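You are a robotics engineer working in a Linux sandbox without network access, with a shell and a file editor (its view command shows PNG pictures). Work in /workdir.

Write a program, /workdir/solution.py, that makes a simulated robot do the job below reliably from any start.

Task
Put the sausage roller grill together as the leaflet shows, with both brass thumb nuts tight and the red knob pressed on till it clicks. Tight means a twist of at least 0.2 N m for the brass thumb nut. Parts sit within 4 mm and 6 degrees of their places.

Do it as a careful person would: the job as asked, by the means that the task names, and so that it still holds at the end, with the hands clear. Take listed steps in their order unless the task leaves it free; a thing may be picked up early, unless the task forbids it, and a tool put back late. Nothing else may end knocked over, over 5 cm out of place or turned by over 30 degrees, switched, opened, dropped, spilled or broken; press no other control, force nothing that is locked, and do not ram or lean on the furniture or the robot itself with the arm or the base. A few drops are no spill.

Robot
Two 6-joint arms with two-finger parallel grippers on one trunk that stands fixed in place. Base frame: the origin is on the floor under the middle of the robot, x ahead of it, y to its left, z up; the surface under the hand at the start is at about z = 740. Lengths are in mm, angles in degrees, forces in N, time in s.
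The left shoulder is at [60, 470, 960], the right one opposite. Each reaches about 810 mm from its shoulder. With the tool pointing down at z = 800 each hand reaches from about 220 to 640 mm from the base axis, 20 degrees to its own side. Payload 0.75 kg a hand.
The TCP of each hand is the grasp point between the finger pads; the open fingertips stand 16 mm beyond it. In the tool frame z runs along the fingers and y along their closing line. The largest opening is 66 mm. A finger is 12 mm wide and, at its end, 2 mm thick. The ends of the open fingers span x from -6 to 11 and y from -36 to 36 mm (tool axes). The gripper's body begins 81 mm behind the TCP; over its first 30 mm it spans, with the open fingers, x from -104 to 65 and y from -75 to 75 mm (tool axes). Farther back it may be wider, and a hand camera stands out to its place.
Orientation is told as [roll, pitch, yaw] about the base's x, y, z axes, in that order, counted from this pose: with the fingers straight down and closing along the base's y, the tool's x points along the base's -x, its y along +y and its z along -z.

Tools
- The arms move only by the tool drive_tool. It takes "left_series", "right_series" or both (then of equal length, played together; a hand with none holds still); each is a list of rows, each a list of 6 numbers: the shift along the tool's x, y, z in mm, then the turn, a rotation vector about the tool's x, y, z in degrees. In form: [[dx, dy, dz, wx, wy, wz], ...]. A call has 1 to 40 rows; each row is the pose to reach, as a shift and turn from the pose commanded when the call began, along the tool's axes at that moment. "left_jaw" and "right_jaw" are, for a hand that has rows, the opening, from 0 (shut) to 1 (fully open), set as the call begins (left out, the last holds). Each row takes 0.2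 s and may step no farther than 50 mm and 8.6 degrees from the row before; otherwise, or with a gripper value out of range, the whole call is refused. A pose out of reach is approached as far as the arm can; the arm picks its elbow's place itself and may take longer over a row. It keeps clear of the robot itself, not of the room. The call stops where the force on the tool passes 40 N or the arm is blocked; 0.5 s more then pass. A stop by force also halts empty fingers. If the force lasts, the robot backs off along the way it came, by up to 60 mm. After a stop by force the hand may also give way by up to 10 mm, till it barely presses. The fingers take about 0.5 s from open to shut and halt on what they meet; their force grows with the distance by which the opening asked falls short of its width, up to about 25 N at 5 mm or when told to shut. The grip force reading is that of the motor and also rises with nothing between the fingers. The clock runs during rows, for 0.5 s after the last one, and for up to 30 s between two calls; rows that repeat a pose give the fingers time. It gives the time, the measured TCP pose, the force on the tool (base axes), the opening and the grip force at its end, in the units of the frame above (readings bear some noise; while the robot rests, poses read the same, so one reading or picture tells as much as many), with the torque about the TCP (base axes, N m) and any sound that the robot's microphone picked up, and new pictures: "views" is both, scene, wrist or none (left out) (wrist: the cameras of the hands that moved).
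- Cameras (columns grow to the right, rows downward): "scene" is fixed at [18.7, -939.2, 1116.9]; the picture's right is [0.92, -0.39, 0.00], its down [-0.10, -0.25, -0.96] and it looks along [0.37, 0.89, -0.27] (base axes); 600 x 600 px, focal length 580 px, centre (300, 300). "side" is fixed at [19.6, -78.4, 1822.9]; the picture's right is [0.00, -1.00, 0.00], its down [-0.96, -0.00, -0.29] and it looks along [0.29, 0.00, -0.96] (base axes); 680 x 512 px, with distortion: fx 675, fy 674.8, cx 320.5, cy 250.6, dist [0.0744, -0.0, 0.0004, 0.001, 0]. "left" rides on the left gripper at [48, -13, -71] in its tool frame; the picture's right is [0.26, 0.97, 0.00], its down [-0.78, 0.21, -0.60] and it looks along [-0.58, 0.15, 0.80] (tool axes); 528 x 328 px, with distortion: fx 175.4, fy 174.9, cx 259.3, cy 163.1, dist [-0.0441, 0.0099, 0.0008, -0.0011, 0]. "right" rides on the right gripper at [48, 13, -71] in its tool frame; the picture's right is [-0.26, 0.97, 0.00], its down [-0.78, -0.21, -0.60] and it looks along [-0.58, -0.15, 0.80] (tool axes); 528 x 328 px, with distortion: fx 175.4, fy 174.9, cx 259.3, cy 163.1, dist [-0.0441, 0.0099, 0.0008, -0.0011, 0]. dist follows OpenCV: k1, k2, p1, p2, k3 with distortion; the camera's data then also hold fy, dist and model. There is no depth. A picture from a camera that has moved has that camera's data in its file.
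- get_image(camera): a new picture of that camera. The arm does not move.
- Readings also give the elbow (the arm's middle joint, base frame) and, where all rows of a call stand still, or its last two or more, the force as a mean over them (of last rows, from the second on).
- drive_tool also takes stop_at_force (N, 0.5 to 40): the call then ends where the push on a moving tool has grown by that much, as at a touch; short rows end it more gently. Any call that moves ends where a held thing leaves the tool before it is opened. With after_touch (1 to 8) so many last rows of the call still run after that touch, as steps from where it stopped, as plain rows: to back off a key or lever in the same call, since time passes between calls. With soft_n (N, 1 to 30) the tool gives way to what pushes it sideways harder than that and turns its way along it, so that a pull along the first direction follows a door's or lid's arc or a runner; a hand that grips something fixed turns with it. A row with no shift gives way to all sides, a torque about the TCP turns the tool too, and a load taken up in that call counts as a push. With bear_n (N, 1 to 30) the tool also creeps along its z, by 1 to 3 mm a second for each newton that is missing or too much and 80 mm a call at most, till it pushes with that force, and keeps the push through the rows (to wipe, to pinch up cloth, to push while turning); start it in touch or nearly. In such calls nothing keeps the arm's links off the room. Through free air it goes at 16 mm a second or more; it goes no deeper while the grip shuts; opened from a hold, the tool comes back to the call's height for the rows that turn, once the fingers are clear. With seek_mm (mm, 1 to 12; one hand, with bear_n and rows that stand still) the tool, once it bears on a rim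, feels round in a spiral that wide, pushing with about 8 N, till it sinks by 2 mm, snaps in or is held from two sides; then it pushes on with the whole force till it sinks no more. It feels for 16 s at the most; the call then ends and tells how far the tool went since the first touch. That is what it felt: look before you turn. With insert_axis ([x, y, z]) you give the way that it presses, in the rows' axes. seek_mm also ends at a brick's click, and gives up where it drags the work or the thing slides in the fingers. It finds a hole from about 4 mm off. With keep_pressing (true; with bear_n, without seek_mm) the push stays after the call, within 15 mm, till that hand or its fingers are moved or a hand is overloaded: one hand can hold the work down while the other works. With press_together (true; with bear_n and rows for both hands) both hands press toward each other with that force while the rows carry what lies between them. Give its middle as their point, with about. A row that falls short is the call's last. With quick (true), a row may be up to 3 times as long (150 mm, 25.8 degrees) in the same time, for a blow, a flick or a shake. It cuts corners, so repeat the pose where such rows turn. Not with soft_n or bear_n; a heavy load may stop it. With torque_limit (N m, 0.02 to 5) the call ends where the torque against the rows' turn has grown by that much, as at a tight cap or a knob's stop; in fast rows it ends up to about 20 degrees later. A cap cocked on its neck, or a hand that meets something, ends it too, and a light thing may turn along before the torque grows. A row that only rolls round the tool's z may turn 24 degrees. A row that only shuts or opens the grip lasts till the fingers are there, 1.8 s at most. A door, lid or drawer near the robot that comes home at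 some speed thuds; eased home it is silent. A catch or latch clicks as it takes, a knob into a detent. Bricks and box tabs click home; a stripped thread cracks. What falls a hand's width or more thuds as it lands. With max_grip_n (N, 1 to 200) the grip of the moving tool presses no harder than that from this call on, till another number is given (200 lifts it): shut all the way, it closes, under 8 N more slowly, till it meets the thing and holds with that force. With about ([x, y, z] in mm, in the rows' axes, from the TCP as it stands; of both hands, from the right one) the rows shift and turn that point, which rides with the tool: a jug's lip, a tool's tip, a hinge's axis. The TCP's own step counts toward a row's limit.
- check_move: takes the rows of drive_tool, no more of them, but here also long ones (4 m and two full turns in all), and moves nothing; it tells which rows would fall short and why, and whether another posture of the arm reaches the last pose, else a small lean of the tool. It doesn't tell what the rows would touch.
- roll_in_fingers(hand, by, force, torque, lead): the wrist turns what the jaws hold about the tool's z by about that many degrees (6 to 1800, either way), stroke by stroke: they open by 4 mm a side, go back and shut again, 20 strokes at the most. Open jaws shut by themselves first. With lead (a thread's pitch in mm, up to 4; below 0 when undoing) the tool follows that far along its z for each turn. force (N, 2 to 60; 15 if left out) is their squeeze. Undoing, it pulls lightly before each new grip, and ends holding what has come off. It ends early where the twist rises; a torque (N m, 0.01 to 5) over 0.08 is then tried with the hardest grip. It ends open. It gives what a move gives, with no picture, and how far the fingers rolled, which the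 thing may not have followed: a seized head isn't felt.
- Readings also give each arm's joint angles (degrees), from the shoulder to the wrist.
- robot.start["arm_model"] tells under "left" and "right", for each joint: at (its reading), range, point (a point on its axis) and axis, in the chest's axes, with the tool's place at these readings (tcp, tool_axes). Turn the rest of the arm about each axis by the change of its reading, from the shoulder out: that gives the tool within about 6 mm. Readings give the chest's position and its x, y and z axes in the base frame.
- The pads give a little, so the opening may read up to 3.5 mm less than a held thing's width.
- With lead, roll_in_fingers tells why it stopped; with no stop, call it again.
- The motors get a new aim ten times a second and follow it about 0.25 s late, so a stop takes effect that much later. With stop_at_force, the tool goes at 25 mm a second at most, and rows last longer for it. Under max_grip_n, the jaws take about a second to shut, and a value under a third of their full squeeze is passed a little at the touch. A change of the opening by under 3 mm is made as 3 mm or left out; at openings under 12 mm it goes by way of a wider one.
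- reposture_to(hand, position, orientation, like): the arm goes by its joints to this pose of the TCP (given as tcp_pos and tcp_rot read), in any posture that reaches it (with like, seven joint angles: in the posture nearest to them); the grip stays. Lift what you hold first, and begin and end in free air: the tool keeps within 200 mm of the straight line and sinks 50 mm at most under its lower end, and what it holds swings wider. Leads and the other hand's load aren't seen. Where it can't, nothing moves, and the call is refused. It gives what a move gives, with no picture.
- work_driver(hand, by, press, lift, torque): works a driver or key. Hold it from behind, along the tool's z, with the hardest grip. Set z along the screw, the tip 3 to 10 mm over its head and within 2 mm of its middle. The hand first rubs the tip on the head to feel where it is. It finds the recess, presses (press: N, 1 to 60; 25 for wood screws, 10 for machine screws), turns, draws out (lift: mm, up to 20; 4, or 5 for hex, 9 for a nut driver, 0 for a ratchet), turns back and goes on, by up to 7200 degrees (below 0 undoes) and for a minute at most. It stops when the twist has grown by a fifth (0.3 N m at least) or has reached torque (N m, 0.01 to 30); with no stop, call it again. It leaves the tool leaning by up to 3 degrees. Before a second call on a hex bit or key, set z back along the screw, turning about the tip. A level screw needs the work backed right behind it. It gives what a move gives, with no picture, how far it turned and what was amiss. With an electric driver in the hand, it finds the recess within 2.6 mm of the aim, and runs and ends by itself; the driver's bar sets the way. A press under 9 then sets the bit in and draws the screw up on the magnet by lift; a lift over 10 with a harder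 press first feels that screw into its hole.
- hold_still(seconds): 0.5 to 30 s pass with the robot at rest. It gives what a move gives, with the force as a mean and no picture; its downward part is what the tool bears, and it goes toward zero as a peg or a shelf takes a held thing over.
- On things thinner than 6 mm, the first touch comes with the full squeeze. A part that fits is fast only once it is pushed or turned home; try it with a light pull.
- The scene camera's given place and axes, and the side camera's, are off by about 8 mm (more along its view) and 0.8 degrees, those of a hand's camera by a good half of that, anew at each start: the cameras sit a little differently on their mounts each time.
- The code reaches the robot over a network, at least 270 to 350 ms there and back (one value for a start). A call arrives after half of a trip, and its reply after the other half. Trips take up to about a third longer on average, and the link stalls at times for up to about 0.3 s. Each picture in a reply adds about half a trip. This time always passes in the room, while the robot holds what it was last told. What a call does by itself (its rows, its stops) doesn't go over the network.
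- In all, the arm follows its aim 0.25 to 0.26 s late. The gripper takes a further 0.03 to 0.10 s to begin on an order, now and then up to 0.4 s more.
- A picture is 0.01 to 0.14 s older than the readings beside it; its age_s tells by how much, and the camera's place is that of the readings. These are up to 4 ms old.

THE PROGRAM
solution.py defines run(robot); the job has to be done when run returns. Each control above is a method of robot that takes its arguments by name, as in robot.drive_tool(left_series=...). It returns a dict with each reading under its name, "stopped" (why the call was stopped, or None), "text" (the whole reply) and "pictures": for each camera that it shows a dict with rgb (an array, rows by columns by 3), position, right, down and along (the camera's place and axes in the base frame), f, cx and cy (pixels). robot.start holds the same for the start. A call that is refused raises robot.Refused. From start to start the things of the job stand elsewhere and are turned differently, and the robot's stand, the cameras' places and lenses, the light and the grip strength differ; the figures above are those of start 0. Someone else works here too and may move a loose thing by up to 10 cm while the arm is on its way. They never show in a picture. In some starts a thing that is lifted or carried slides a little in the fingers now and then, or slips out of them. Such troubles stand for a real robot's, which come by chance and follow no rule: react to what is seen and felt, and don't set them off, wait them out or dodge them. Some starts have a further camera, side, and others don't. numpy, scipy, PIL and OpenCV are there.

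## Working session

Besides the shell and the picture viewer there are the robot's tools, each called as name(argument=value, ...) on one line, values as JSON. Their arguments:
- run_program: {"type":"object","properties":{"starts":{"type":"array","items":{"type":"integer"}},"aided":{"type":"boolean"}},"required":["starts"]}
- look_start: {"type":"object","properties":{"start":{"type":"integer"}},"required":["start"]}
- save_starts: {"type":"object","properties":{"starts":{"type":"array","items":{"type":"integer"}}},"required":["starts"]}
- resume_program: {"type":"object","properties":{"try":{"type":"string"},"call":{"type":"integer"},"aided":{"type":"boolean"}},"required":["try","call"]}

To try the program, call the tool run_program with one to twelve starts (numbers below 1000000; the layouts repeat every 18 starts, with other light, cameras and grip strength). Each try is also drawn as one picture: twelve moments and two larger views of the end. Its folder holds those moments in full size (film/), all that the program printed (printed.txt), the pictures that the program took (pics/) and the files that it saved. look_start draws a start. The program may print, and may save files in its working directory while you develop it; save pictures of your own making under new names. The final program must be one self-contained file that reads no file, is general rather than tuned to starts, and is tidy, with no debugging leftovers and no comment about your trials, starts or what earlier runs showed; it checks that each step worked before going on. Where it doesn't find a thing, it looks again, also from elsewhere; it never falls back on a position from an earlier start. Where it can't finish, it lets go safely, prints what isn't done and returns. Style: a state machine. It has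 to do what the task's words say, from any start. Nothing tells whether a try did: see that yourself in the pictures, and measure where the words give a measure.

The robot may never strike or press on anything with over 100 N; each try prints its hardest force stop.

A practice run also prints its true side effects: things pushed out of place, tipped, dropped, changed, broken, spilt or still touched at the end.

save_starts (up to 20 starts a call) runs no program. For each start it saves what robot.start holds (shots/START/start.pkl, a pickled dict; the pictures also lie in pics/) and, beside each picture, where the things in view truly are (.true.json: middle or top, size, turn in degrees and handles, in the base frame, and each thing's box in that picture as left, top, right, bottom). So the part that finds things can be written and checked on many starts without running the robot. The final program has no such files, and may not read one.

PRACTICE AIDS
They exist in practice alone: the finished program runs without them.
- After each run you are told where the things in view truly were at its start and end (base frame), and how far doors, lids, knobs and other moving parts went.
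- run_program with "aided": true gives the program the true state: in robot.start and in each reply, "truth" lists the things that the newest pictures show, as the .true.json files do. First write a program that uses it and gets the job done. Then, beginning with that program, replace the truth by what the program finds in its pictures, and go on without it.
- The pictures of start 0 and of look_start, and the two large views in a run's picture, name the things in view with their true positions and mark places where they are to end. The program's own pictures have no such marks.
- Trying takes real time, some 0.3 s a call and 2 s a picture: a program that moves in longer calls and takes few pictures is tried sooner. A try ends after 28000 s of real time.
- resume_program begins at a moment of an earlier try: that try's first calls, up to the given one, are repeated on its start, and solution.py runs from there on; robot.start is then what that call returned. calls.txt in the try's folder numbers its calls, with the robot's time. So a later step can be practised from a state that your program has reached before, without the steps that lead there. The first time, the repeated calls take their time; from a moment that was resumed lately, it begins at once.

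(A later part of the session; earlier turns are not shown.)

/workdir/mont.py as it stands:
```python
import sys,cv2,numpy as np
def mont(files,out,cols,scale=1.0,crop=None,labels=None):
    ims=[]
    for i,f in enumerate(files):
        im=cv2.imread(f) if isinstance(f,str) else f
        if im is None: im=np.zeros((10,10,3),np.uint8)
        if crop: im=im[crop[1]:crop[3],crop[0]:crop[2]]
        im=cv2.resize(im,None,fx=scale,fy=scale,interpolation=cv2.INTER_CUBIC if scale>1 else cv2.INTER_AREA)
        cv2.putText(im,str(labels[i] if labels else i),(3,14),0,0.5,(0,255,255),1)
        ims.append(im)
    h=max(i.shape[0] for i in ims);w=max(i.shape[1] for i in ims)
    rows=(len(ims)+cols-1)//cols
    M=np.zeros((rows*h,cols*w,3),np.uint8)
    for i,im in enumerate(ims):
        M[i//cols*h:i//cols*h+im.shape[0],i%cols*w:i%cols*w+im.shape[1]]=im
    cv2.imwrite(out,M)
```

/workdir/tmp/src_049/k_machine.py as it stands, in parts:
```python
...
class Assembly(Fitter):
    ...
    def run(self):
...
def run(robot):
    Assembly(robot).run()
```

run_program(starts=[40008,40009,40010,40011,40012,40013,40014,40015,40016,40017,40018,40019])

```text
start 40008: the program ran to its end; ended at 1036 s after 479 calls; force stops 0; side effects: none; picture: runs/049_start40008/film.png
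truly, at the start (base frame, mm): roller grill body middle [413.0, -61.0, 818.0], turned -89.0 degrees; grease pan middle [445.0, -295.0, 762.0], turned -89.0 degrees; steel roller middle [284.0, 213.0, 774.0], turned -89.0 degrees; steel roller middle [342.0, 213.0, 774.0], turned -89.0 degrees; steel roller middle [400.0, 214.0, 774.0], turned -89.0 degrees; steel roller middle [458.0, 215.0, 774.0], turned -89.0 degrees; steel roller middle [516.0, 216.0, 774.0], turned -89.0 degrees; black keeper bar middle [432.0, -400.0, 757.0], turned 88.0 degrees; black keeper bar middle [450.0, -462.0, 757.0], turned -89.0 degrees; brass thumb nut middle [269.0, -178.0, 760.0], turned -132.0 degrees; brass thumb nut middle [289.0, -322.0, 760.0], turned -89.0 degrees; red heat knob middle [294.0, -397.0, 763.0], turned -89.0 degrees; roller cradle middle [399.0, 214.0, 764.0], turned -89.0 degrees; blue prep board middle [403.0, -61.0, 746.0], turned -89.0 degrees; roller grill leaflet middle [699.0, -114.0, 873.0], turned -93.0 degrees
truly, at the end (base frame, mm): roller grill body middle [413.0, -61.0, 818.0], turned -89.0 degrees; grease pan middle [399.0, -28.0, 808.0], turned -90.0 degrees; steel roller middle [381.0, -30.0, 836.0], turned -89.0 degrees; steel roller middle [414.0, -28.0, 836.0], turned -89.0 degrees; steel roller middle [446.0, -27.0, 836.0], turned -89.0 degrees; steel roller middle [480.0, -28.0, 836.0], turned -89.0 degrees; steel roller middle [347.0, -29.0, 836.0], turned -89.0 degrees; black keeper bar middle [415.0, -113.0, 865.0], turned 91.0 degrees; black keeper bar middle [412.0, 57.0, 865.0], turned 91.0 degrees; brass thumb nut middle [324.0, -115.0, 879.0], turned -106.0 degrees; brass thumb nut middle [322.0, 55.0, 879.0], turned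 -169.0 degrees; red heat knob middle [370.0, -156.0, 826.0], turned -5.0 degrees; roller cradle middle [402.0, 214.0, 764.0], turned -89.0 degrees
Done: the pan
Done: roller 1
Done: roller 2
Done: roller 3
Done: roller 4
Done: roller 5
Done: bar 1
Done: bar 2
Done: nut 1
Done: nut 2
Done: the knob
The grill is put together.

start 40009: the program ran to its end; ended at 1072 s after 473 calls; force stops 0; side effects: none; picture: runs/049_start40009/film.png
truly, at the start (base frame, mm): roller grill body middle [452.0, -92.0, 818.0], turned -91.0 degrees; grease pan middle [476.0, -327.0, 762.0], turned -91.0 degrees; steel roller middle [332.0, 186.0, 774.0], turned -91.0 degrees; steel roller middle [390.0, 185.0, 774.0], turned -91.0 degrees; steel roller middle [448.0, 183.0, 774.0], turned -91.0 degrees; steel roller middle [506.0, 182.0, 774.0], turned -91.0 degrees; steel roller middle [564.0, 181.0, 774.0], turned -91.0 degrees; black keeper bar middle [573.0, -451.0, 757.0], turned 84.0 degrees; black keeper bar middle [475.0, -494.0, 757.0], turned -91.0 degrees; brass thumb nut middle [299.0, -56.0, 760.0], turned 137.0 degrees; brass thumb nut middle [403.0, -443.0, 760.0], turned -102.0 degrees; red heat knob middle [333.0, -473.0, 763.0], turned -53.0 degrees; roller cradle middle [448.0, 183.0, 764.0], turned -91.0 degrees; blue prep board middle [442.0, -91.0, 746.0], turned -91.0 degrees
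truly, at the end (base frame, mm): roller grill body middle [452.0, -92.0, 818.0], turned -91.0 degrees; grease pan middle [440.0, -58.0, 808.0], turned -91.0 degrees; steel roller middle [420.0, -58.0, 836.0], turned -91.0 degrees; steel roller middle [453.0, -60.0, 836.0], turned -91.0 degrees; steel roller middle [486.0, -59.0, 836.0], turned -91.0 degrees; steel roller middle [519.0, -60.0, 836.0], turned -91.0 degrees; steel roller middle [387.0, -57.0, 836.0], turned -91.0 degrees; black keeper bar middle [451.0, -144.0, 865.0], turned 89.0 degrees; black keeper bar middle [455.0, 26.0, 865.0], turned 89.0 degrees; brass thumb nut middle [361.0, -143.0, 879.0], turned 96.0 degrees; brass thumb nut middle [365.0, 27.0, 879.0], turned -3.0 degrees; red heat knob middle [405.0, -186.0, 826.0], turned 47.0 degrees; roller cradle middle [447.0, 184.0, 764.0], turned -91.0 degrees; blue prep board middle [442.0, -91.0, 746.0], turned -91.0 degrees
Done: the pan
Done: roller 1
Done: roller 2
Done: roller 3
Done: roller 4
Done: roller 5
Done: bar 1
Done: bar 2
Done: nut 1
Done: nut 2
Done: the knob
The grill is put together.

start 40010: the program ran to its end; ended at 1430 s after 686 calls; force stops 0; side effects: none; picture: runs/049_start40010/film.png
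truly, at the start (base frame, mm): roller grill body middle [478.0, -78.0, 818.0], turned 11.0 degrees; grease pan middle [498.0, -345.0, 762.0], turned -90.0 degrees; steel roller middle [345.0, 165.0, 774.0], turned -90.0 degrees; steel roller middle [403.0, 165.0, 774.0], turned -90.0 degrees; steel roller middle [461.0, 165.0, 774.0], turned -90.0 degrees; steel roller middle [519.0, 165.0, 774.0], turned -90.0 degrees; steel roller middle [577.0, 165.0, 774.0], turned -90.0 degrees; black keeper bar middle [500.0, -462.0, 757.0], turned -90.0 degrees; black keeper bar middle [500.0, -512.0, 757.0], turned -90.0 degrees; brass thumb nut middle [306.0, -284.0, 760.0], turned 27.0 degrees; brass thumb nut middle [342.0, -370.0, 760.0], turned -90.0 degrees; red heat knob middle [345.0, -445.0, 763.0], turned -90.0 degrees; roller cradle middle [460.0, 165.0, 764.0], turned -90.0 degrees; blue prep board middle [460.0, -110.0, 746.0], turned -90.0 degrees
truly, at the end (base frame, mm): roller grill body middle [477.0, -79.0, 818.0], turned 10.0 degrees; grease pan middle [447.0, -98.0, 808.0], turned 11.0 degrees; steel roller middle [451.0, -117.0, 836.0], turned -170.0 degrees; steel roller middle [438.0, -52.0, 836.0], turned 10.0 degrees; steel roller middle [434.0, -20.0, 836.0], turned 10.0 degrees; steel roller middle [444.0, -84.0, 836.0], turned 10.0 degrees; steel roller middle [456.0, -150.0, 836.0], turned 10.0 degrees; black keeper bar middle [529.0, -69.0, 865.0], turned 11.0 degrees; black keeper bar middle [362.0, -100.0, 865.0], turned 10.0 degrees; brass thumb nut middle [545.0, -158.0, 879.0], turned -106.0 degrees; brass thumb nut middle [378.0, -189.0, 879.0], turned 114.0 degrees; red heat knob middle [578.0, -106.0, 826.0], turned -141.0 degrees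; roller cradle middle [459.0, 166.0, 764.0], turned -90.0 degrees; blue prep board middle [460.0, -110.0, 746.0], turned -90.0 degrees
Done: the pan
Done: roller 1
Done: roller 2
Trouble in fetch: the roller is no longer in the fingers
Done: roller 3
Done: roller 4
Done: roller 5
Done: bar 1
Done: bar 2
Done: nut 1
Done: nut 2
Done: the knob
The grill is put together.

start 40011: the program ran to its end; ended at 1241 s after 582 calls; force stops 0; side effects: none; picture: runs/049_start40011/film.png
truly, at the start (base frame, mm): roller grill body middle [470.0, -111.0, 818.0], turned -90.0 degrees; grease pan middle [498.0, -345.0, 762.0], turned -90.0 degrees; steel roller middle [345.0, 165.0, 774.0], turned -90.0 degrees; steel roller middle [403.0, 165.0, 774.0], turned -90.0 degrees; steel roller middle [461.0, 165.0, 774.0], turned -90.0 degrees; steel roller middle [519.0, 165.0, 774.0], turned -90.0 degrees; steel roller middle [577.0, 165.0, 774.0], turned -90.0 degrees; black keeper bar middle [500.0, -462.0, 757.0], turned -90.0 degrees; black keeper bar middle [500.0, -512.0, 757.0], turned -90.0 degrees; brass thumb nut middle [306.0, -206.0, 760.0], turned -54.0 degrees; brass thumb nut middle [339.0, -498.0, 760.0], turned -157.0 degrees; red heat knob middle [320.0, -426.0, 763.0], turned -163.0 degrees; blue prep board middle [460.0, -110.0, 746.0], turned -90.0 degrees; roller cradle middle [460.0, 165.0, 764.0], turned -90.0 degrees; roller grill leaflet middle [741.0, -72.0, 873.0], turned -88.0 degrees
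truly, at the end (base frame, mm): roller grill body middle [470.0, -110.0, 818.0], turned -90.0 degrees; grease pan middle [456.0, -79.0, 808.0], turned -90.0 degrees; steel roller middle [438.0, -78.0, 836.0], turned -90.0 degrees; steel roller middle [470.0, -76.0, 836.0], turned -90.0 degrees; steel roller middle [503.0, -77.0, 836.0], turned -90.0 degrees; steel roller middle [537.0, -77.0, 836.0], turned -90.0 degrees; steel roller middle [404.0, -78.0, 836.0], turned -90.0 degrees; black keeper bar middle [469.0, -164.0, 865.0], turned -90.0 degrees; black keeper bar middle [471.0, 7.0, 865.0], turned 90.0 degrees; brass thumb nut middle [380.0, -163.0, 879.0], turned -104.0 degrees; brass thumb nut middle [380.0, 7.0, 879.0], turned -55.0 degrees; red heat knob middle [425.0, -205.0, 826.0], turned -73.0 degrees; roller cradle middle [461.0, 165.0, 764.0], turned -90.0 degrees; blue prep board middle [460.0, -110.0, 746.0], turned -90.0 degrees
Done: the pan
Done: roller 1
Done: roller 2
Done: roller 3
Done: roller 4
Done: roller 5
Done: bar 1
Done: bar 2
Done: nut 1
Done: nut 2
Done: the knob
The grill is put together.

start 40012: the program ran to its end; ended at 1426 s after 660 calls; force stops 0; side effects: none; picture: runs/049_start40012/film.png
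truly, at the start (base frame, mm): roller grill body middle [534.0, -161.0, 818.0], turned -93.0 degrees; grease pan middle [548.0, -395.0, 762.0], turned -90.0 degrees; steel roller middle [395.0, 115.0, 774.0], turned -90.0 degrees; steel roller middle [453.0, 115.0, 774.0], turned -90.0 degrees; steel roller middle [511.0, 115.0, 774.0], turned -90.0 degrees; steel roller middle [569.0, 115.0, 774.0], turned -90.0 degrees; steel roller middle [627.0, 115.0, 774.0], turned -90.0 degrees; black keeper bar middle [550.0, -512.0, 757.0], turned -90.0 degrees; black keeper bar middle [550.0, -562.0, 757.0], turned -90.0 degrees; brass thumb nut middle [341.0, -169.0, 752.0], turned -151.0 degrees; brass thumb nut middle [376.0, -427.0, 760.0], turned -146.0 degrees; red heat knob middle [365.0, -501.0, 763.0], turned 44.0 degrees; roller cradle middle [510.0, 115.0, 764.0], turned -90.0 degrees; blue prep board middle [510.0, -160.0, 746.0], turned -90.0 degrees
truly, at the end (base frame, mm): roller grill body middle [534.0, -161.0, 818.0], turned -93.0 degrees; grease pan middle [522.0, -127.0, 808.0], turned -93.0 degrees; steel roller middle [470.0, -125.0, 836.0], turned -93.0 degrees; steel roller middle [503.0, -126.0, 836.0], turned -93.0 degrees; steel roller middle [536.0, -127.0, 836.0], turned -93.0 degrees; steel roller middle [569.0, -129.0, 836.0], turned -93.0 degrees; steel roller middle [602.0, -132.0, 836.0], turned -93.0 degrees; black keeper bar middle [532.0, -213.0, 865.0], turned -93.0 degrees; black keeper bar middle [540.0, -43.0, 865.0], turned 87.0 degrees; brass thumb nut middle [441.0, -209.0, 879.0], turned -157.0 degrees; brass thumb nut middle [450.0, -39.0, 879.0], turned -111.0 degrees; red heat knob middle [484.0, -253.0, 826.0],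 turned 149.0 degrees; blue prep board middle [510.0, -160.0, 746.0], turned -90.0 degrees
Done: the pan
Done: roller 1
Done: roller 2
Done: roller 3
Done: roller 4
Done: roller 5
Done: bar 1
Done: bar 2
Done: nut 1
Done: nut 2
Done: the knob
The grill is put together.

start 40013: the program ran to its end; ended at 1244 s after 550 calls; force stops 0; side effects: none; picture: runs/049_start40013/film.png
truly, at the start (base frame, mm): roller grill body middle [457.0, 62.0, 818.0], turned -91.0 degrees; grease pan middle [483.0, -173.0, 762.0], turned -91.0 degrees; steel roller middle [335.0, 339.0, 774.0], turned -91.0 degrees; steel roller middle [393.0, 339.0, 774.0], turned -91.0 degrees; steel roller middle [451.0, 338.0, 774.0], turned -91.0 degrees; steel roller middle [509.0, 337.0, 774.0], turned -91.0 degrees; steel roller middle [567.0, 336.0, 774.0], turned -91.0 degrees; black keeper bar middle [507.0, -289.0, 757.0], turned 91.0 degrees; black keeper bar middle [482.0, -340.0, 757.0], turned -91.0 degrees; brass thumb nut middle [311.0, -13.0, 760.0], turned -92.0 degrees; brass thumb nut middle [338.0, -283.0, 760.0], turned 130.0 degrees; red heat knob middle [335.0, -344.0, 763.0], turned -62.0 degrees; roller cradle middle [451.0, 338.0, 764.0], turned -91.0 degrees; blue prep board middle [447.0, 63.0, 746.0], turned -91.0 degrees
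truly, at the end (base frame, mm): roller grill body middle [457.0, 62.0, 818.0], turned -91.0 degrees; grease pan middle [444.0, 94.0, 808.0], turned -91.0 degrees; steel roller middle [425.0, 97.0, 836.0], turned -91.0 degrees; steel roller middle [458.0, 94.0, 836.0], turned -91.0 degrees; steel roller middle [491.0, 96.0, 836.0], turned -91.0 degrees; steel roller middle [524.0, 93.0, 836.0], turned 89.0 degrees; steel roller middle [391.0, 97.0, 836.0], turned -91.0 degrees; black keeper bar middle [457.0, 11.0, 865.0], turned 89.0 degrees; black keeper bar middle [460.0, 179.0, 865.0], turned 89.0 degrees; brass thumb nut middle [367.0, 11.0, 879.0], turned -171.0 degrees; brass thumb nut middle [369.0, 181.0, 879.0], turned 35.0 degrees; red heat knob middle [411.0, -31.0, 826.0], turned -57.0 degrees; roller cradle middle [452.0, 338.0, 764.0], turned -91.0 degrees
Trouble in fetch: the pan is no longer between the fingers
Trouble in fetch: stopped in row 3 (right hand): the held thing left the tool; the commanded pose is now the measured one
Done: the pan
Done: roller 1
Done: roller 2
Done: roller 3
Done: roller 4
Done: roller 5
Done: bar 1
Done: bar 2
Done: nut 1
Done: nut 2
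Done: the knob
The grill is put together.

start 40014: the program ran to its end; ended at 1391 s after 628 calls; force stops 0; side effects: none; picture: runs/049_start40014/film.png
truly, at the start (base frame, mm): roller grill body middle [412.0, -67.0, 818.0], turned 167.0 degrees; grease pan middle [448.0, -295.0, 762.0], turned -90.0 degrees; steel roller middle [295.0, 215.0, 774.0], turned -90.0 degrees; steel roller middle [353.0, 215.0, 774.0], turned -90.0 degrees; steel roller middle [411.0, 215.0, 774.0], turned -90.0 degrees; steel roller middle [469.0, 215.0, 774.0], turned -90.0 degrees; steel roller middle [527.0, 215.0, 774.0], turned -90.0 degrees; black keeper bar middle [450.0, -412.0, 757.0], turned -90.0 degrees; black keeper bar middle [450.0, -462.0, 757.0], turned -90.0 degrees; brass thumb nut middle [266.0, -227.0, 760.0], turned -48.0 degrees; brass thumb nut middle [272.0, -346.0, 760.0], turned 149.0 degrees; red heat knob middle [293.0, -439.0, 763.0], turned -131.0 degrees; blue prep board middle [410.0, -60.0, 746.0], turned -90.0 degrees; roller cradle middle [410.0, 215.0, 764.0], turned -90.0 degrees; roller grill leaflet middle [692.0, -14.0, 873.0], turned -88.0 degrees
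truly, at the end (base frame, mm): roller grill body middle [412.0, -67.0, 818.0], turned 167.0 degrees; grease pan middle [448.0, -61.0, 808.0], turned 167.0 degrees; steel roller middle [431.0, -138.0, 836.0], turned 167.0 degrees; steel roller middle [437.0, -105.0, 836.0], turned 167.0 degrees; steel roller middle [450.0, -41.0, 836.0], turned -13.0 degrees; steel roller middle [460.0, -9.0, 836.0], turned 167.0 degrees; steel roller middle [445.0, -73.0, 836.0], turned 167.0 degrees; black keeper bar middle [361.0, -55.0, 865.0], turned -13.0 degrees; black keeper bar middle [526.0, -93.0, 865.0], turned 167.0 degrees; brass thumb nut middle [380.0, 32.0, 879.0], turned -138.0 degrees; brass thumb nut middle [546.0, -5.0, 879.0], turned 45.0 degrees; red heat knob middle [330.0, -2.0, 826.0], turned -144.0 degrees; roller cradle middle [412.0, 215.0, 764.0], turned -90.0 degrees
Done: the pan
Done: roller 1
Done: roller 2
Done: roller 3
Done: roller 4
Done: roller 5
Done: bar 1
Done: bar 2
Done: nut 1
Done: nut 2
Done: the knob
The grill is put together.

start 40015: the program ran to its end; ended at 1097 s after 484 calls; force stops 0; side effects: none; picture: runs/049_start40015/film.png
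truly, at the start (base frame, mm): roller grill body middle [520.0, -61.0, 818.0], turned -90.0 degrees; grease pan middle [548.0, -295.0, 762.0], turned -90.0 degrees; steel roller middle [395.0, 215.0, 774.0], turned -90.0 degrees; steel roller middle [453.0, 215.0, 774.0], turned -90.0 degrees; steel roller middle [511.0, 215.0, 774.0], turned -90.0 degrees; steel roller middle [569.0, 215.0, 774.0], turned -90.0 degrees; steel roller middle [627.0, 215.0, 774.0], turned -90.0 degrees; black keeper bar middle [550.0, -412.0, 757.0], turned -90.0 degrees; black keeper bar middle [550.0, -462.0, 757.0], turned -90.0 degrees; brass thumb nut middle [362.0, -126.0, 760.0], turned 179.0 degrees; brass thumb nut middle [366.0, -383.0, 760.0], turned -99.0 degrees; red heat knob middle [370.0, -442.0, 763.0], turned -14.0 degrees; blue prep board middle [510.0, -60.0, 746.0], turned -90.0 degrees; roller cradle middle [510.0, 215.0, 764.0], turned -90.0 degrees
truly, at the end (base frame, mm): roller grill body middle [520.0, -61.0, 818.0], turned -90.0 degrees; grease pan middle [506.0, -29.0, 808.0], turned -91.0 degrees; steel roller middle [486.0, -28.0, 836.0], turned -90.0 degrees; steel roller middle [520.0, -27.0, 836.0], turned -90.0 degrees; steel roller middle [553.0, -30.0, 836.0], turned -90.0 degrees; steel roller middle [585.0, -28.0, 836.0], turned -90.0 degrees; steel roller middle [453.0, -28.0, 836.0], turned -90.0 degrees; black keeper bar middle [519.0, -114.0, 865.0], turned -90.0 degrees; black keeper bar middle [520.0, 58.0, 865.0], turned 90.0 degrees; brass thumb nut middle [430.0, -113.0, 879.0], turned 143.0 degrees; brass thumb nut middle [430.0, 57.0, 879.0], turned -1.0 degrees; red heat knob middle [475.0, -155.0, 826.0], turned 86.0 degrees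; roller cradle middle [510.0, 215.0, 764.0], turned -90.0 degrees
Done: the pan
Done: roller 1
Done: roller 2
Done: roller 3
Done: roller 4
Done: roller 5
Done: bar 1
Done: bar 2
Done: nut 1
Done: nut 2
Done: the knob
The grill is put together.

start 40016: the program ran to its end; ended at 1339 s after 612 calls; force stops 0; side effects: none; picture: runs/049_start40016/film.png
truly, at the start (base frame, mm): roller grill body middle [470.0, -111.0, 818.0], turned -90.0 degrees; grease pan middle [498.0, -345.0, 762.0], turned -90.0 degrees; steel roller middle [345.0, 165.0, 774.0], turned -90.0 degrees; steel roller middle [403.0, 165.0, 774.0], turned -90.0 degrees; steel roller middle [461.0, 165.0, 774.0], turned -90.0 degrees; steel roller middle [519.0, 165.0, 774.0], turned -90.0 degrees; steel roller middle [577.0, 165.0, 774.0], turned -90.0 degrees; black keeper bar middle [500.0, -462.0, 757.0], turned -90.0 degrees; black keeper bar middle [500.0, -512.0, 757.0], turned -90.0 degrees; brass thumb nut middle [290.0, -43.0, 752.0], turned -127.0 degrees; brass thumb nut middle [317.0, -406.0, 760.0], turned 131.0 degrees; red heat knob middle [348.0, -477.0, 763.0], turned -113.0 degrees; roller cradle middle [460.0, 165.0, 764.0], turned -90.0 degrees; blue prep board middle [460.0, -110.0, 746.0], turned -90.0 degrees
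truly, at the end (base frame, mm): roller grill body middle [470.0, -110.0, 818.0], turned -90.0 degrees; grease pan middle [457.0, -76.0, 808.0], turned -90.0 degrees; steel roller middle [437.0, -76.0, 836.0], turned 90.0 degrees; steel roller middle [469.0, -76.0, 836.0], turned -90.0 degrees; steel roller middle [503.0, -76.0, 836.0], turned -90.0 degrees; steel roller middle [536.0, -78.0, 836.0], turned -90.0 degrees; steel roller middle [403.0, -76.0, 836.0], turned -90.0 degrees; black keeper bar middle [471.0, -162.0, 865.0], turned -90.0 degrees; black keeper bar middle [471.0, 8.0, 865.0], turned 90.0 degrees; brass thumb nut middle [380.0, -163.0, 879.0], turned 159.0 degrees; brass thumb nut middle [380.0, 7.0, 879.0], turned -114.0 degrees; red heat knob middle [425.0, -205.0, 826.0], turned -2.0 degrees; roller cradle middle [461.0, 165.0, 764.0], turned -90.0 degrees; blue prep board middle [460.0, -110.0, 746.0], turned -90.0 degrees
Trouble in fetch: the pan has been moved
Done: the pan
Done: roller 1
Done: roller 2
Done: roller 3
Done: roller 4
Done: roller 5
Trouble in fit: bar 1 is not in its place
Done: bar 1
Done: bar 2
Done: nut 1
Done: nut 2
Done: the knob
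The grill is put together.

start 40017: the program ran to its end; ended at 1148 s after 507 calls; force stops 0; side effects: none; picture: runs/049_start40017/film.png
truly, at the start (base frame, mm): roller grill body middle [466.0, -63.0, 818.0], turned -91.0 degrees; grease pan middle [490.0, -298.0, 762.0], turned -91.0 degrees; steel roller middle [345.0, 215.0, 774.0], turned -91.0 degrees; steel roller middle [403.0, 214.0, 774.0], turned -91.0 degrees; steel roller middle [461.0, 213.0, 774.0], turned -91.0 degrees; steel roller middle [519.0, 212.0, 774.0], turned -91.0 degrees; steel roller middle [577.0, 211.0, 774.0], turned -91.0 degrees; black keeper bar middle [450.0, -419.0, 757.0], turned 87.0 degrees; black keeper bar middle [489.0, -465.0, 757.0], turned -91.0 degrees; brass thumb nut middle [282.0, -82.0, 753.0], turned 88.0 degrees; brass thumb nut middle [333.0, -320.0, 760.0], turned -91.0 degrees; red heat knob middle [331.0, -369.0, 763.0], turned -16.0 degrees; roller cradle middle [460.0, 213.0, 764.0], turned -91.0 degrees; blue prep board middle [456.0, -62.0, 746.0], turned -91.0 degrees
truly, at the end (base frame, mm): roller grill body middle [465.0, -63.0, 818.0], turned -91.0 degrees; grease pan middle [452.0, -30.0, 808.0], turned -91.0 degrees; steel roller middle [434.0, -29.0, 836.0], turned -91.0 degrees; steel roller middle [467.0, -29.0, 836.0], turned -91.0 degrees; steel roller middle [500.0, -30.0, 836.0], turned -91.0 degrees; steel roller middle [533.0, -31.0, 836.0], turned -91.0 degrees; steel roller middle [400.0, -31.0, 836.0], turned -91.0 degrees; black keeper bar middle [465.0, -115.0, 865.0], turned 89.0 degrees; black keeper bar middle [468.0, 54.0, 865.0], turned -91.0 degrees; brass thumb nut middle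 [375.0, -114.0, 879.0], turned 70.0 degrees; brass thumb nut middle [377.0, 56.0, 879.0], turned -159.0 degrees; red heat knob middle [419.0, -157.0, 826.0], turned 64.0 degrees; roller cradle middle [460.0, 213.0, 764.0], turned -91.0 degrees
Done: the pan
Done: roller 1
Done: roller 2
Done: roller 3
Done: roller 4
Done: roller 5
Trouble in fetch: the bar has been moved
Done: bar 1
Done: bar 2
Done: nut 1
Done: nut 2
Done: the knob
The grill is put together.

start 40018: the program ran to its end; ended at 1215 s after 580 calls; force stops 0; side effects: none; picture: runs/049_start40018/film.png
truly, at the start (base frame, mm): roller grill body middle [461.0, -111.0, 818.0], turned -90.0 degrees; grease pan middle [489.0, -346.0, 762.0], turned -90.0 degrees; steel roller middle [337.0, 165.0, 774.0], turned -90.0 degrees; steel roller middle [395.0, 165.0, 774.0], turned -90.0 degrees; steel roller middle [453.0, 164.0, 774.0], turned -90.0 degrees; steel roller middle [511.0, 164.0, 774.0], turned -90.0 degrees; steel roller middle [569.0, 164.0, 774.0], turned -90.0 degrees; black keeper bar middle [599.0, -468.0, 757.0], turned -94.0 degrees; black keeper bar middle [490.0, -513.0, 757.0], turned -90.0 degrees; brass thumb nut middle [308.0, -251.0, 760.0], turned -76.0 degrees; brass thumb nut middle [352.0, -363.0, 760.0], turned 82.0 degrees; red heat knob middle [338.0, -499.0, 763.0], turned -147.0 degrees; roller cradle middle [452.0, 164.0, 764.0], turned -90.0 degrees; blue prep board middle [451.0, -111.0, 746.0], turned -90.0 degrees
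truly, at the end (base frame, mm): roller grill body middle [461.0, -111.0, 818.0], turned -90.0 degrees; grease pan middle [447.0, -79.0, 808.0], turned -91.0 degrees; steel roller middle [429.0, -78.0, 836.0], turned -90.0 degrees; steel roller middle [461.0, -78.0, 836.0], turned -91.0 degrees; steel roller middle [495.0, -77.0, 836.0], turned -90.0 degrees; steel roller middle [528.0, -78.0, 836.0], turned -90.0 degrees; steel roller middle [395.0, -77.0, 836.0], turned -90.0 degrees; black keeper bar middle [461.0, -164.0, 865.0], turned -90.0 degrees; black keeper bar middle [462.0, 7.0, 865.0], turned 90.0 degrees; brass thumb nut middle [371.0, -163.0, 879.0], turned -75.0 degrees; brass thumb nut middle [372.0, 7.0, 879.0], turned 25.0 degrees; red heat knob middle [415.0, -205.0, 826.0], turned -38.0 degrees; roller cradle middle [452.0, 164.0, 764.0], turned -90.0 degrees; blue prep board middle [451.0, -111.0, 746.0], turned -90.0 degrees
Done: the pan
Done: roller 1
Done: roller 2
Done: roller 3
Done: roller 4
Done: roller 5
Done: bar 1
Done: bar 2
Done: nut 1
Done: nut 2
Done: the knob
The grill is put together.

start 40019: the program ran to its end; ended at 1099 s after 501 calls; force stops 1, the hardest at 40 N; side effects: none; picture: runs/049_start40019/film.png
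truly, at the start (base frame, mm): roller grill body middle [420.0, -61.0, 818.0], turned -90.0 degrees; grease pan middle [448.0, -295.0, 762.0], turned -90.0 degrees; steel roller middle [295.0, 215.0, 774.0], turned -90.0 degrees; steel roller middle [353.0, 215.0, 774.0], turned -90.0 degrees; steel roller middle [411.0, 215.0, 774.0], turned -90.0 degrees; steel roller middle [469.0, 215.0, 774.0], turned -90.0 degrees; steel roller middle [527.0, 215.0, 774.0], turned -90.0 degrees; black keeper bar middle [450.0, -412.0, 757.0], turned -90.0 degrees; black keeper bar middle [450.0, -462.0, 757.0], turned -90.0 degrees; brass thumb nut middle [270.0, -159.0, 760.0], turned -76.0 degrees; brass thumb nut middle [292.0, -320.0, 760.0], turned -90.0 degrees; red heat knob middle [312.0, -415.0, 763.0], turned -120.0 degrees; roller cradle middle [410.0, 215.0, 764.0], turned -90.0 degrees; blue prep board middle [410.0, -60.0, 746.0], turned -90.0 degrees; roller grill leaflet middle [698.0, -105.0, 873.0], turned -92.0 degrees
truly, at the end (base frame, mm): roller grill body middle [420.0, -61.0, 818.0], turned -90.0 degrees; grease pan middle [407.0, -29.0, 808.0], turned -90.0 degrees; steel roller middle [387.0, -27.0, 836.0], turned -90.0 degrees; steel roller middle [421.0, -28.0, 836.0], turned -90.0 degrees; steel roller middle [454.0, -27.0, 836.0], turned -90.0 degrees; steel roller middle [487.0, -29.0, 836.0], turned -90.0 degrees; steel roller middle [354.0, -27.0, 836.0], turned -90.0 degrees; black keeper bar middle [420.0, -112.0, 865.0], turned -90.0 degrees; black keeper bar middle [421.0, 56.0, 865.0], turned -90.0 degrees; brass thumb nut middle [330.0, -113.0, 879.0], turned -39.0 degrees; brass thumb nut middle [330.0, 57.0, 879.0], turned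 -172.0 degrees; red heat knob middle [375.0, -155.0, 826.0], turned -31.0 degrees; roller cradle middle [408.0, 215.0, 764.0], turned -90.0 degrees
Done: the pan
Done: roller 1
Done: roller 2
Done: roller 3
Done: roller 4
Done: roller 5
Done: bar 1
Done: bar 2
Done: nut 1
Trouble in fetch: stopped in row 1 (right hand): the force on the tool passed its limit at 40 N (the readings are from after the stop); the commanded pose is now the measured one
Done: nut 2
Done: the knob
The grill is put together.
```

```bash
cd /workdir; grep -n -i "stop" runs/049_start40019/calls.txt | cut -c1-260 | head; cat dev/pp.py; n=$(grep -n "40 N" runs/049_start40019/calls.txt | head -1 | cut -d: -f1); sed -n "$((n-14)),$((n+6))p" runs/049_start40019/calls.txt | cut -c1-260
```

```text
# pp.py run cols scale picnumber...  (program pictures of a built run; next picture at or after each number)
import sys,glob,re;sys.path.insert(0,'/workdir')
from mont import mont
fs=sorted(glob.glob(f'/workdir/runs/{sys.argv[1]}*/pics/*.png'),key=lambda f:int(f.split('/')[-1].split('_')[0]));num=[int(f.split('/')[-1].split('_')[0]) for f in fs]
sel=[]
for a in sys.argv[4:]:
    if '-' in a: lo,hi=map(int,a.split('-'));sel+=[i for i,n in enumerate(num) if lo<=n<=hi]
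    else: sel.append(next(i for i,n in enumerate(num) if n>=int(a)))
mont([fs[i] for i in sel],'/workdir/tmp/a.png',int(sys.argv[2]),float(sys.argv[3]),labels=[fs[i].split('/')[-1][:-4] for i in sel])sed: invalid option -- '1'
Usage: sed [OPTION]... {script-only-if-no-other-script} [input-file]...

  -n, --quiet, --silent
                 suppress automatic printing of pattern space
      --debug
                 annotate program execution
  -e script, --expression=script
                 add the script to the commands to be executed
  -f script-file, --file=script-file
                 add the contents of script-file to the commands to be executed
  --follow-symlinks
                 follow symlinks when processing in place
  -i[SUFFIX], --in-place[=SUFFIX]
                 edit files in place (makes backup if SUFFIX supplied)
  -l N, --line-length=N
                 specify the desired line-wrap length for the 'l' command
  --posix
                 disable all GNU extensions.
  -E, -r, --regexp-extended
                 use extended regular expressions in the script
                 (for portability use POSIX -E).
  -s, --separate
                 consider files as separate rather than as a single,
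                 continuous long stream.
      --sandbox
                 operate in sandbox mode (disable e/r/w commands).
  -u, --unbuffered
                 load minimal amounts of data from the input files and flush
                 the output buffers more often
  -z, --null-data
                 separate lines by NUL characters
      --help     display this help and exit
      --version  output version information and exit

If no -e, --expression, -f, or --file option is given, then the first
non-option argument is taken as the sed script to interpret.  All
remaining arguments are names of input files; if no input files are
specified, then the standard input is read.

GNU sed home page: <https://www.gnu.org/software/sed/>.
General help using GNU software: <https://www.gnu.org/gethelp/>.
```

View /workdir/runs/049_start40019/film.png

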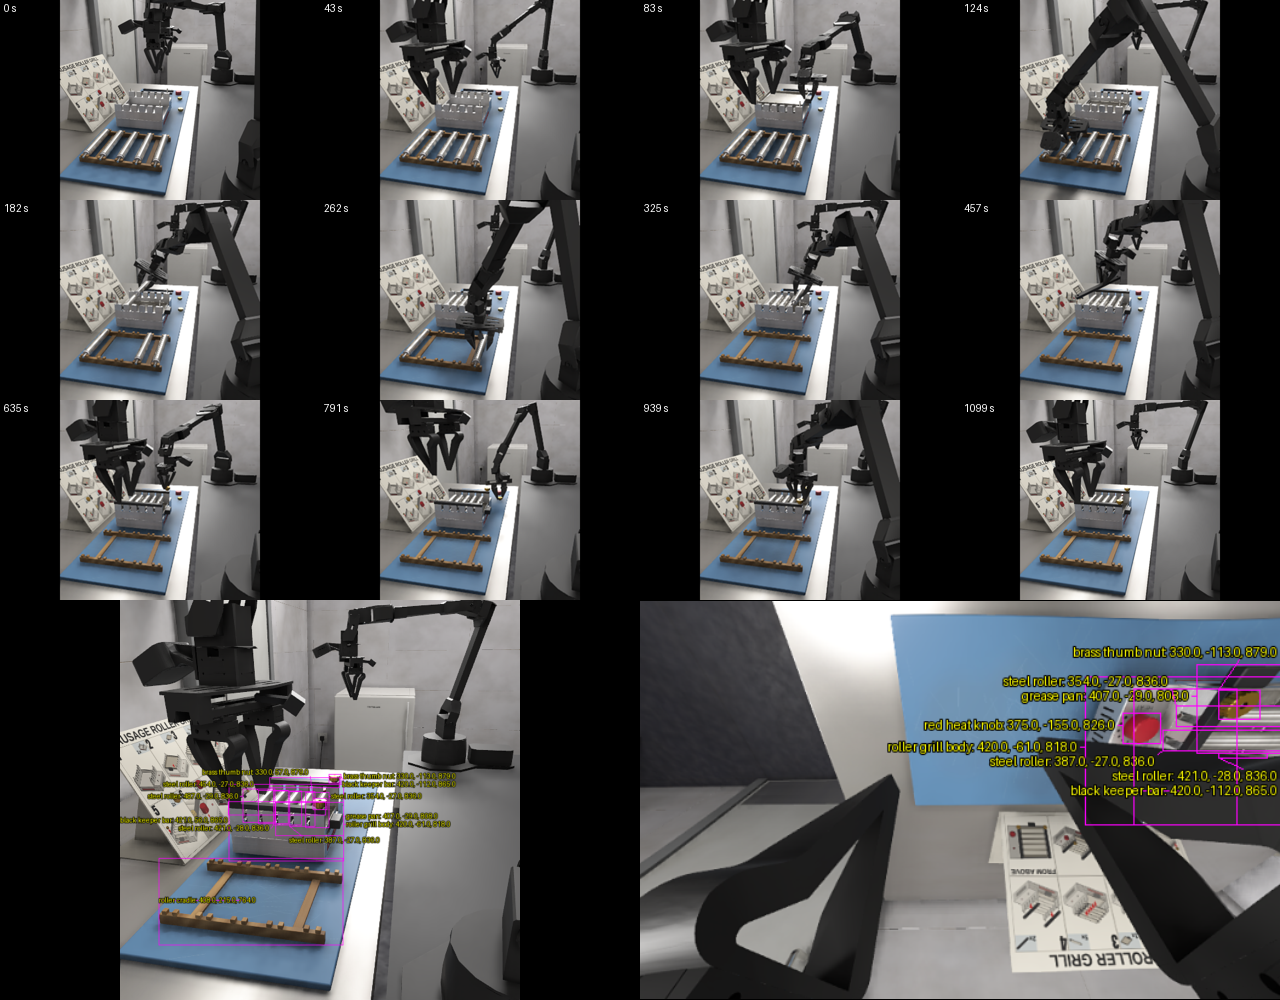

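```bash
cd /workdir; head -3 runs/049_start40019/calls.txt | cut -c1-300; ls runs/049_start40019 | head; awk '{print}' runs/049_start40019/calls.txt | sed -n 335,385p | cut -c1-200
```

```text
1 4.8 s drive_tool
2 6.4 s drive_tool
3 6.8 s get_image
calls.txt
film
film.png
pics
printed.txt
solution.py
335 683.0 s drive_tool
336 684.7 s drive_tool
337 692.7 s drive_tool
338 695.0 s drive_tool
339 695.4 s get_image
340 696.9 s drive_tool
341 698.3 s drive_tool
342 699.6 s drive_tool
343 701.4 s drive_tool
344 710.7 s drive_tool
345 712.9 s drive_tool
346 714.6 s drive_tool
347 722.7 s drive_tool
348 724.7 s drive_tool
349 725.0 s get_image
350 726.5 s drive_tool
351 727.9 s drive_tool
352 729.7 s drive_tool
353 736.5 s drive_tool
354 737.8 s drive_tool
355 739.0 s drive_tool
356 740.5 s drive_tool
357 741.7 s drive_tool
358 743.4 s drive_tool
359 744.9 s drive_tool
360 745.2 s get_image
361 750.0 s drive_tool
362 750.5 s get_image
363 752.3 s drive_tool
364 752.6 s get_image
365 754.3 s drive_tool
366 755.4 s drive_tool
367 757.1 s drive_tool
368 758.6 s drive_tool
369 760.1 s drive_tool
370 761.6 s drive_tool
371 763.0 s drive_tool
372 764.4 s drive_tool
373 768.5 s drive_tool
374 768.8 s get_image
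375 774.8 s drive_tool
376 775.2 s get_image
377 782.7 s drive_tool
378 783.0 s get_image
379 784.8 s drive_tool
380 785.1 s get_image
381 786.9 s drive_tool
382 788.1 s drive_tool
383 789.4 s drive_tool
384 791.3 s drive_tool
385 792.7 s drive_tool
```

```bash
cd /workdir; sed -n 385,410p runs/049_start40019/calls.txt | tr '\n' ';'; python dev/pp.py 049_start40019 3 0.8 360-402; sed -n 1,42p src/i_handling.py; sed -n 96,103p src/i_handling.py
```

```text
385 792.7 s drive_tool;386 793.1 s get_image;387 797.9 s drive_tool;388 798.2 s get_image;389 800.0 s drive_tool;390 801.2 s drive_tool;391 802.5 s drive_tool;392 803.0 s get_image;393 808.9 s drive_tool;394 809.2 s get_image;395 811.2 s drive_tool;396 812.6 s drive_tool;397 813.0 s get_image;398 821.3 s drive_tool;399 826.2 s drive_tool;400 826.5 s get_image;401 828.9 s drive_tool;402 829.2 s get_image;403 830.9 s drive_tool;404 832.7 s drive_tool;405 841.2 s drive_tool;406 843.3 s drive_tool;407 844.7 s drive_tool;408 852.9 s drive_tool;409 855.0 s drive_tool;410 855.3 s get_image;

# ---------------------------------------------------------------- picking up, passing on and putting down

IN_HAND, THIN = np.array([1.0, 0.3, 1.0, 0.7, 2.0, 0.7]), 6.0


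class Handler(Cell):
    """Takes parts up, and changes the grip on them."""

    def close_in(self, thing, stance):
        """From the standoff: brings the open fingers round a part and shuts them on it."""
        arm, grip = stance.arm, stance.grip
        arm.move(*(thing.pose @ grip.pose @ frame(-back * Z) for back in (STANDOFF - 8, 14)), speed=0.5)
        if not self.look(arm, thing):
            raise Trouble(f"the {thing.kind} is no longer between the fingers")
        arm.move(thing.pose @ grip.pose, speed=0.15)
        arm.settle(thing.pose @ grip.pose, within=(0.9, 0.9, 1.5))
        tool = inverse(thing.pose) @ arm.pose
        if norm((tool - grip.pose)[:3, 3]) > 4:
            raise Trouble(f"the fingers did not get to the {thing.kind}")
        arm.grip(0, rows=4)
        log('  gripped', thing.kind, arm.opening, difference(tool, grip.pose).round(1))
        if not -4 < arm.opening - grip.width < 2.5:
            raise Trouble(f"the grip on the {thing.kind} missed")
        closing, arm.gripped = grip.pose[:3, 1], arm.opening
        tool = frame(tool[:3, 3] - closing * (closing @ (tool - grip.pose)[:3, 3]), swing(tool[:3, 1], closing) @ tool[:3, :3])
        self.world.put(thing, inverse(tool), IN_HAND, arm)

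    def pick(self, thing, stance):
        arm, grip = stance.arm, stance.grip
        thing.local = thing.local @ inverse(thing.pose) @ stance.place
        self.attempt = arm, stance.place @ grip.pose
        self.travel(arm, stance.place @ grip.pose @ frame(-STANDOFF * Z), jaw=gape(grip, PICK_SPARE))
        if not self.look(arm, thing, MAY_HAVE_MOVED) or norm(thing.position - stance.place[:3, 3]) > 25:
            raise Trouble(f"the {thing.kind} has been moved")
        if self.clearance(arm, thing.pose @ grip.pose, gape(grip, PICK_SPARE), [thing]) < -2:
            raise Trouble(f"there is no room for the fingers at the {thing.kind}")
        self.close_in(thing, stance)
        arm.move(shifted(arm.pose, PICK_LIFT * Z), speed=0.15 if arm.gripped < THIN else 0.4)
        self.check_load(thing)

    def back_off(self, arm):
        """Opens a hand that carries nothing, lifts it off whatever it may rest on, and only then draws it back."""
        if not self.load(arm):
            if arm.opening > 5:
                arm.grip(min(arm.opening + 8, OPEN))
            above = shifted(arm.pose, 10 * Z)
            arm.move(above, speed=0.1)
            arm.move(above @ frame(-STANDOFF * Z), speed=0.5)
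```

View /workdir/tmp/a.png

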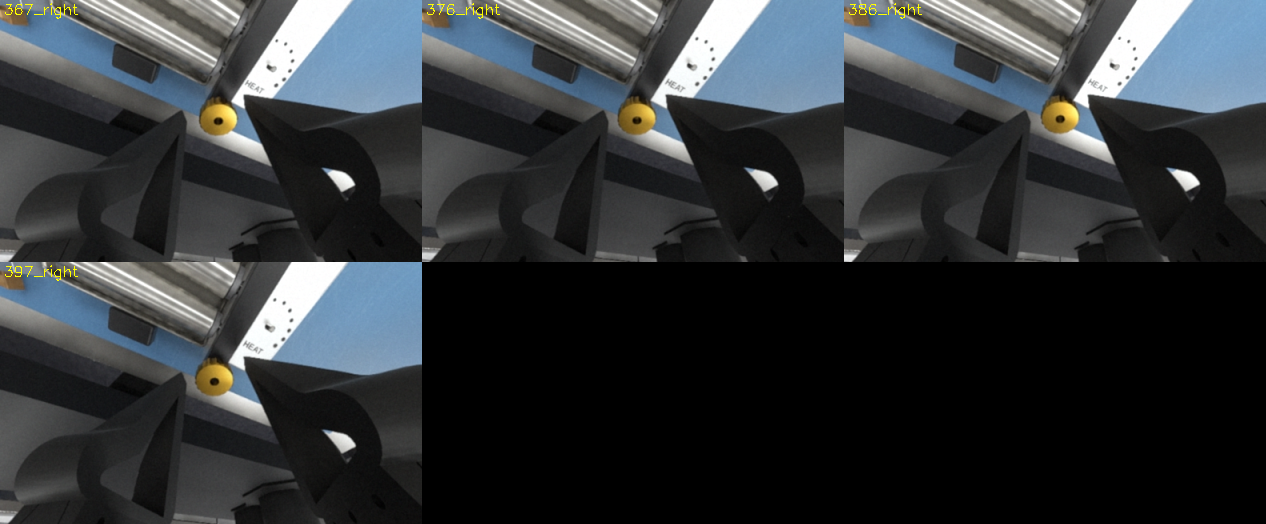

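```bash
cd /workdir; python - <<'E'
import glob,subprocess
d='runs/049_start40019'
calls=[l.split() for l in open(d+'/calls.txt')]
g=[int(c[0]) for c in calls if c[3]=='get_image']
fs=sorted(int(f.split('/')[-1].split('_')[0]) for f in glob.glob(d+'/pics/*.png'));fs=[f for f in fs if f>0]
print(len(g),len(fs))
sel=[(c,f) for c,f in zip(g,fs) if 360<=c<=400];print(sel)
subprocess.run(['python','dev/pp.py','049_start40019','4','0.65']+[str(f) for c,f in sel])
E
```

```text
134 134
[(360, 408), (362, 411), (364, 413), (374, 423), (376, 425), (378, 427), (380, 429), (386, 436), (388, 438), (392, 442), (394, 444), (397, 447), (400, 450)]
```

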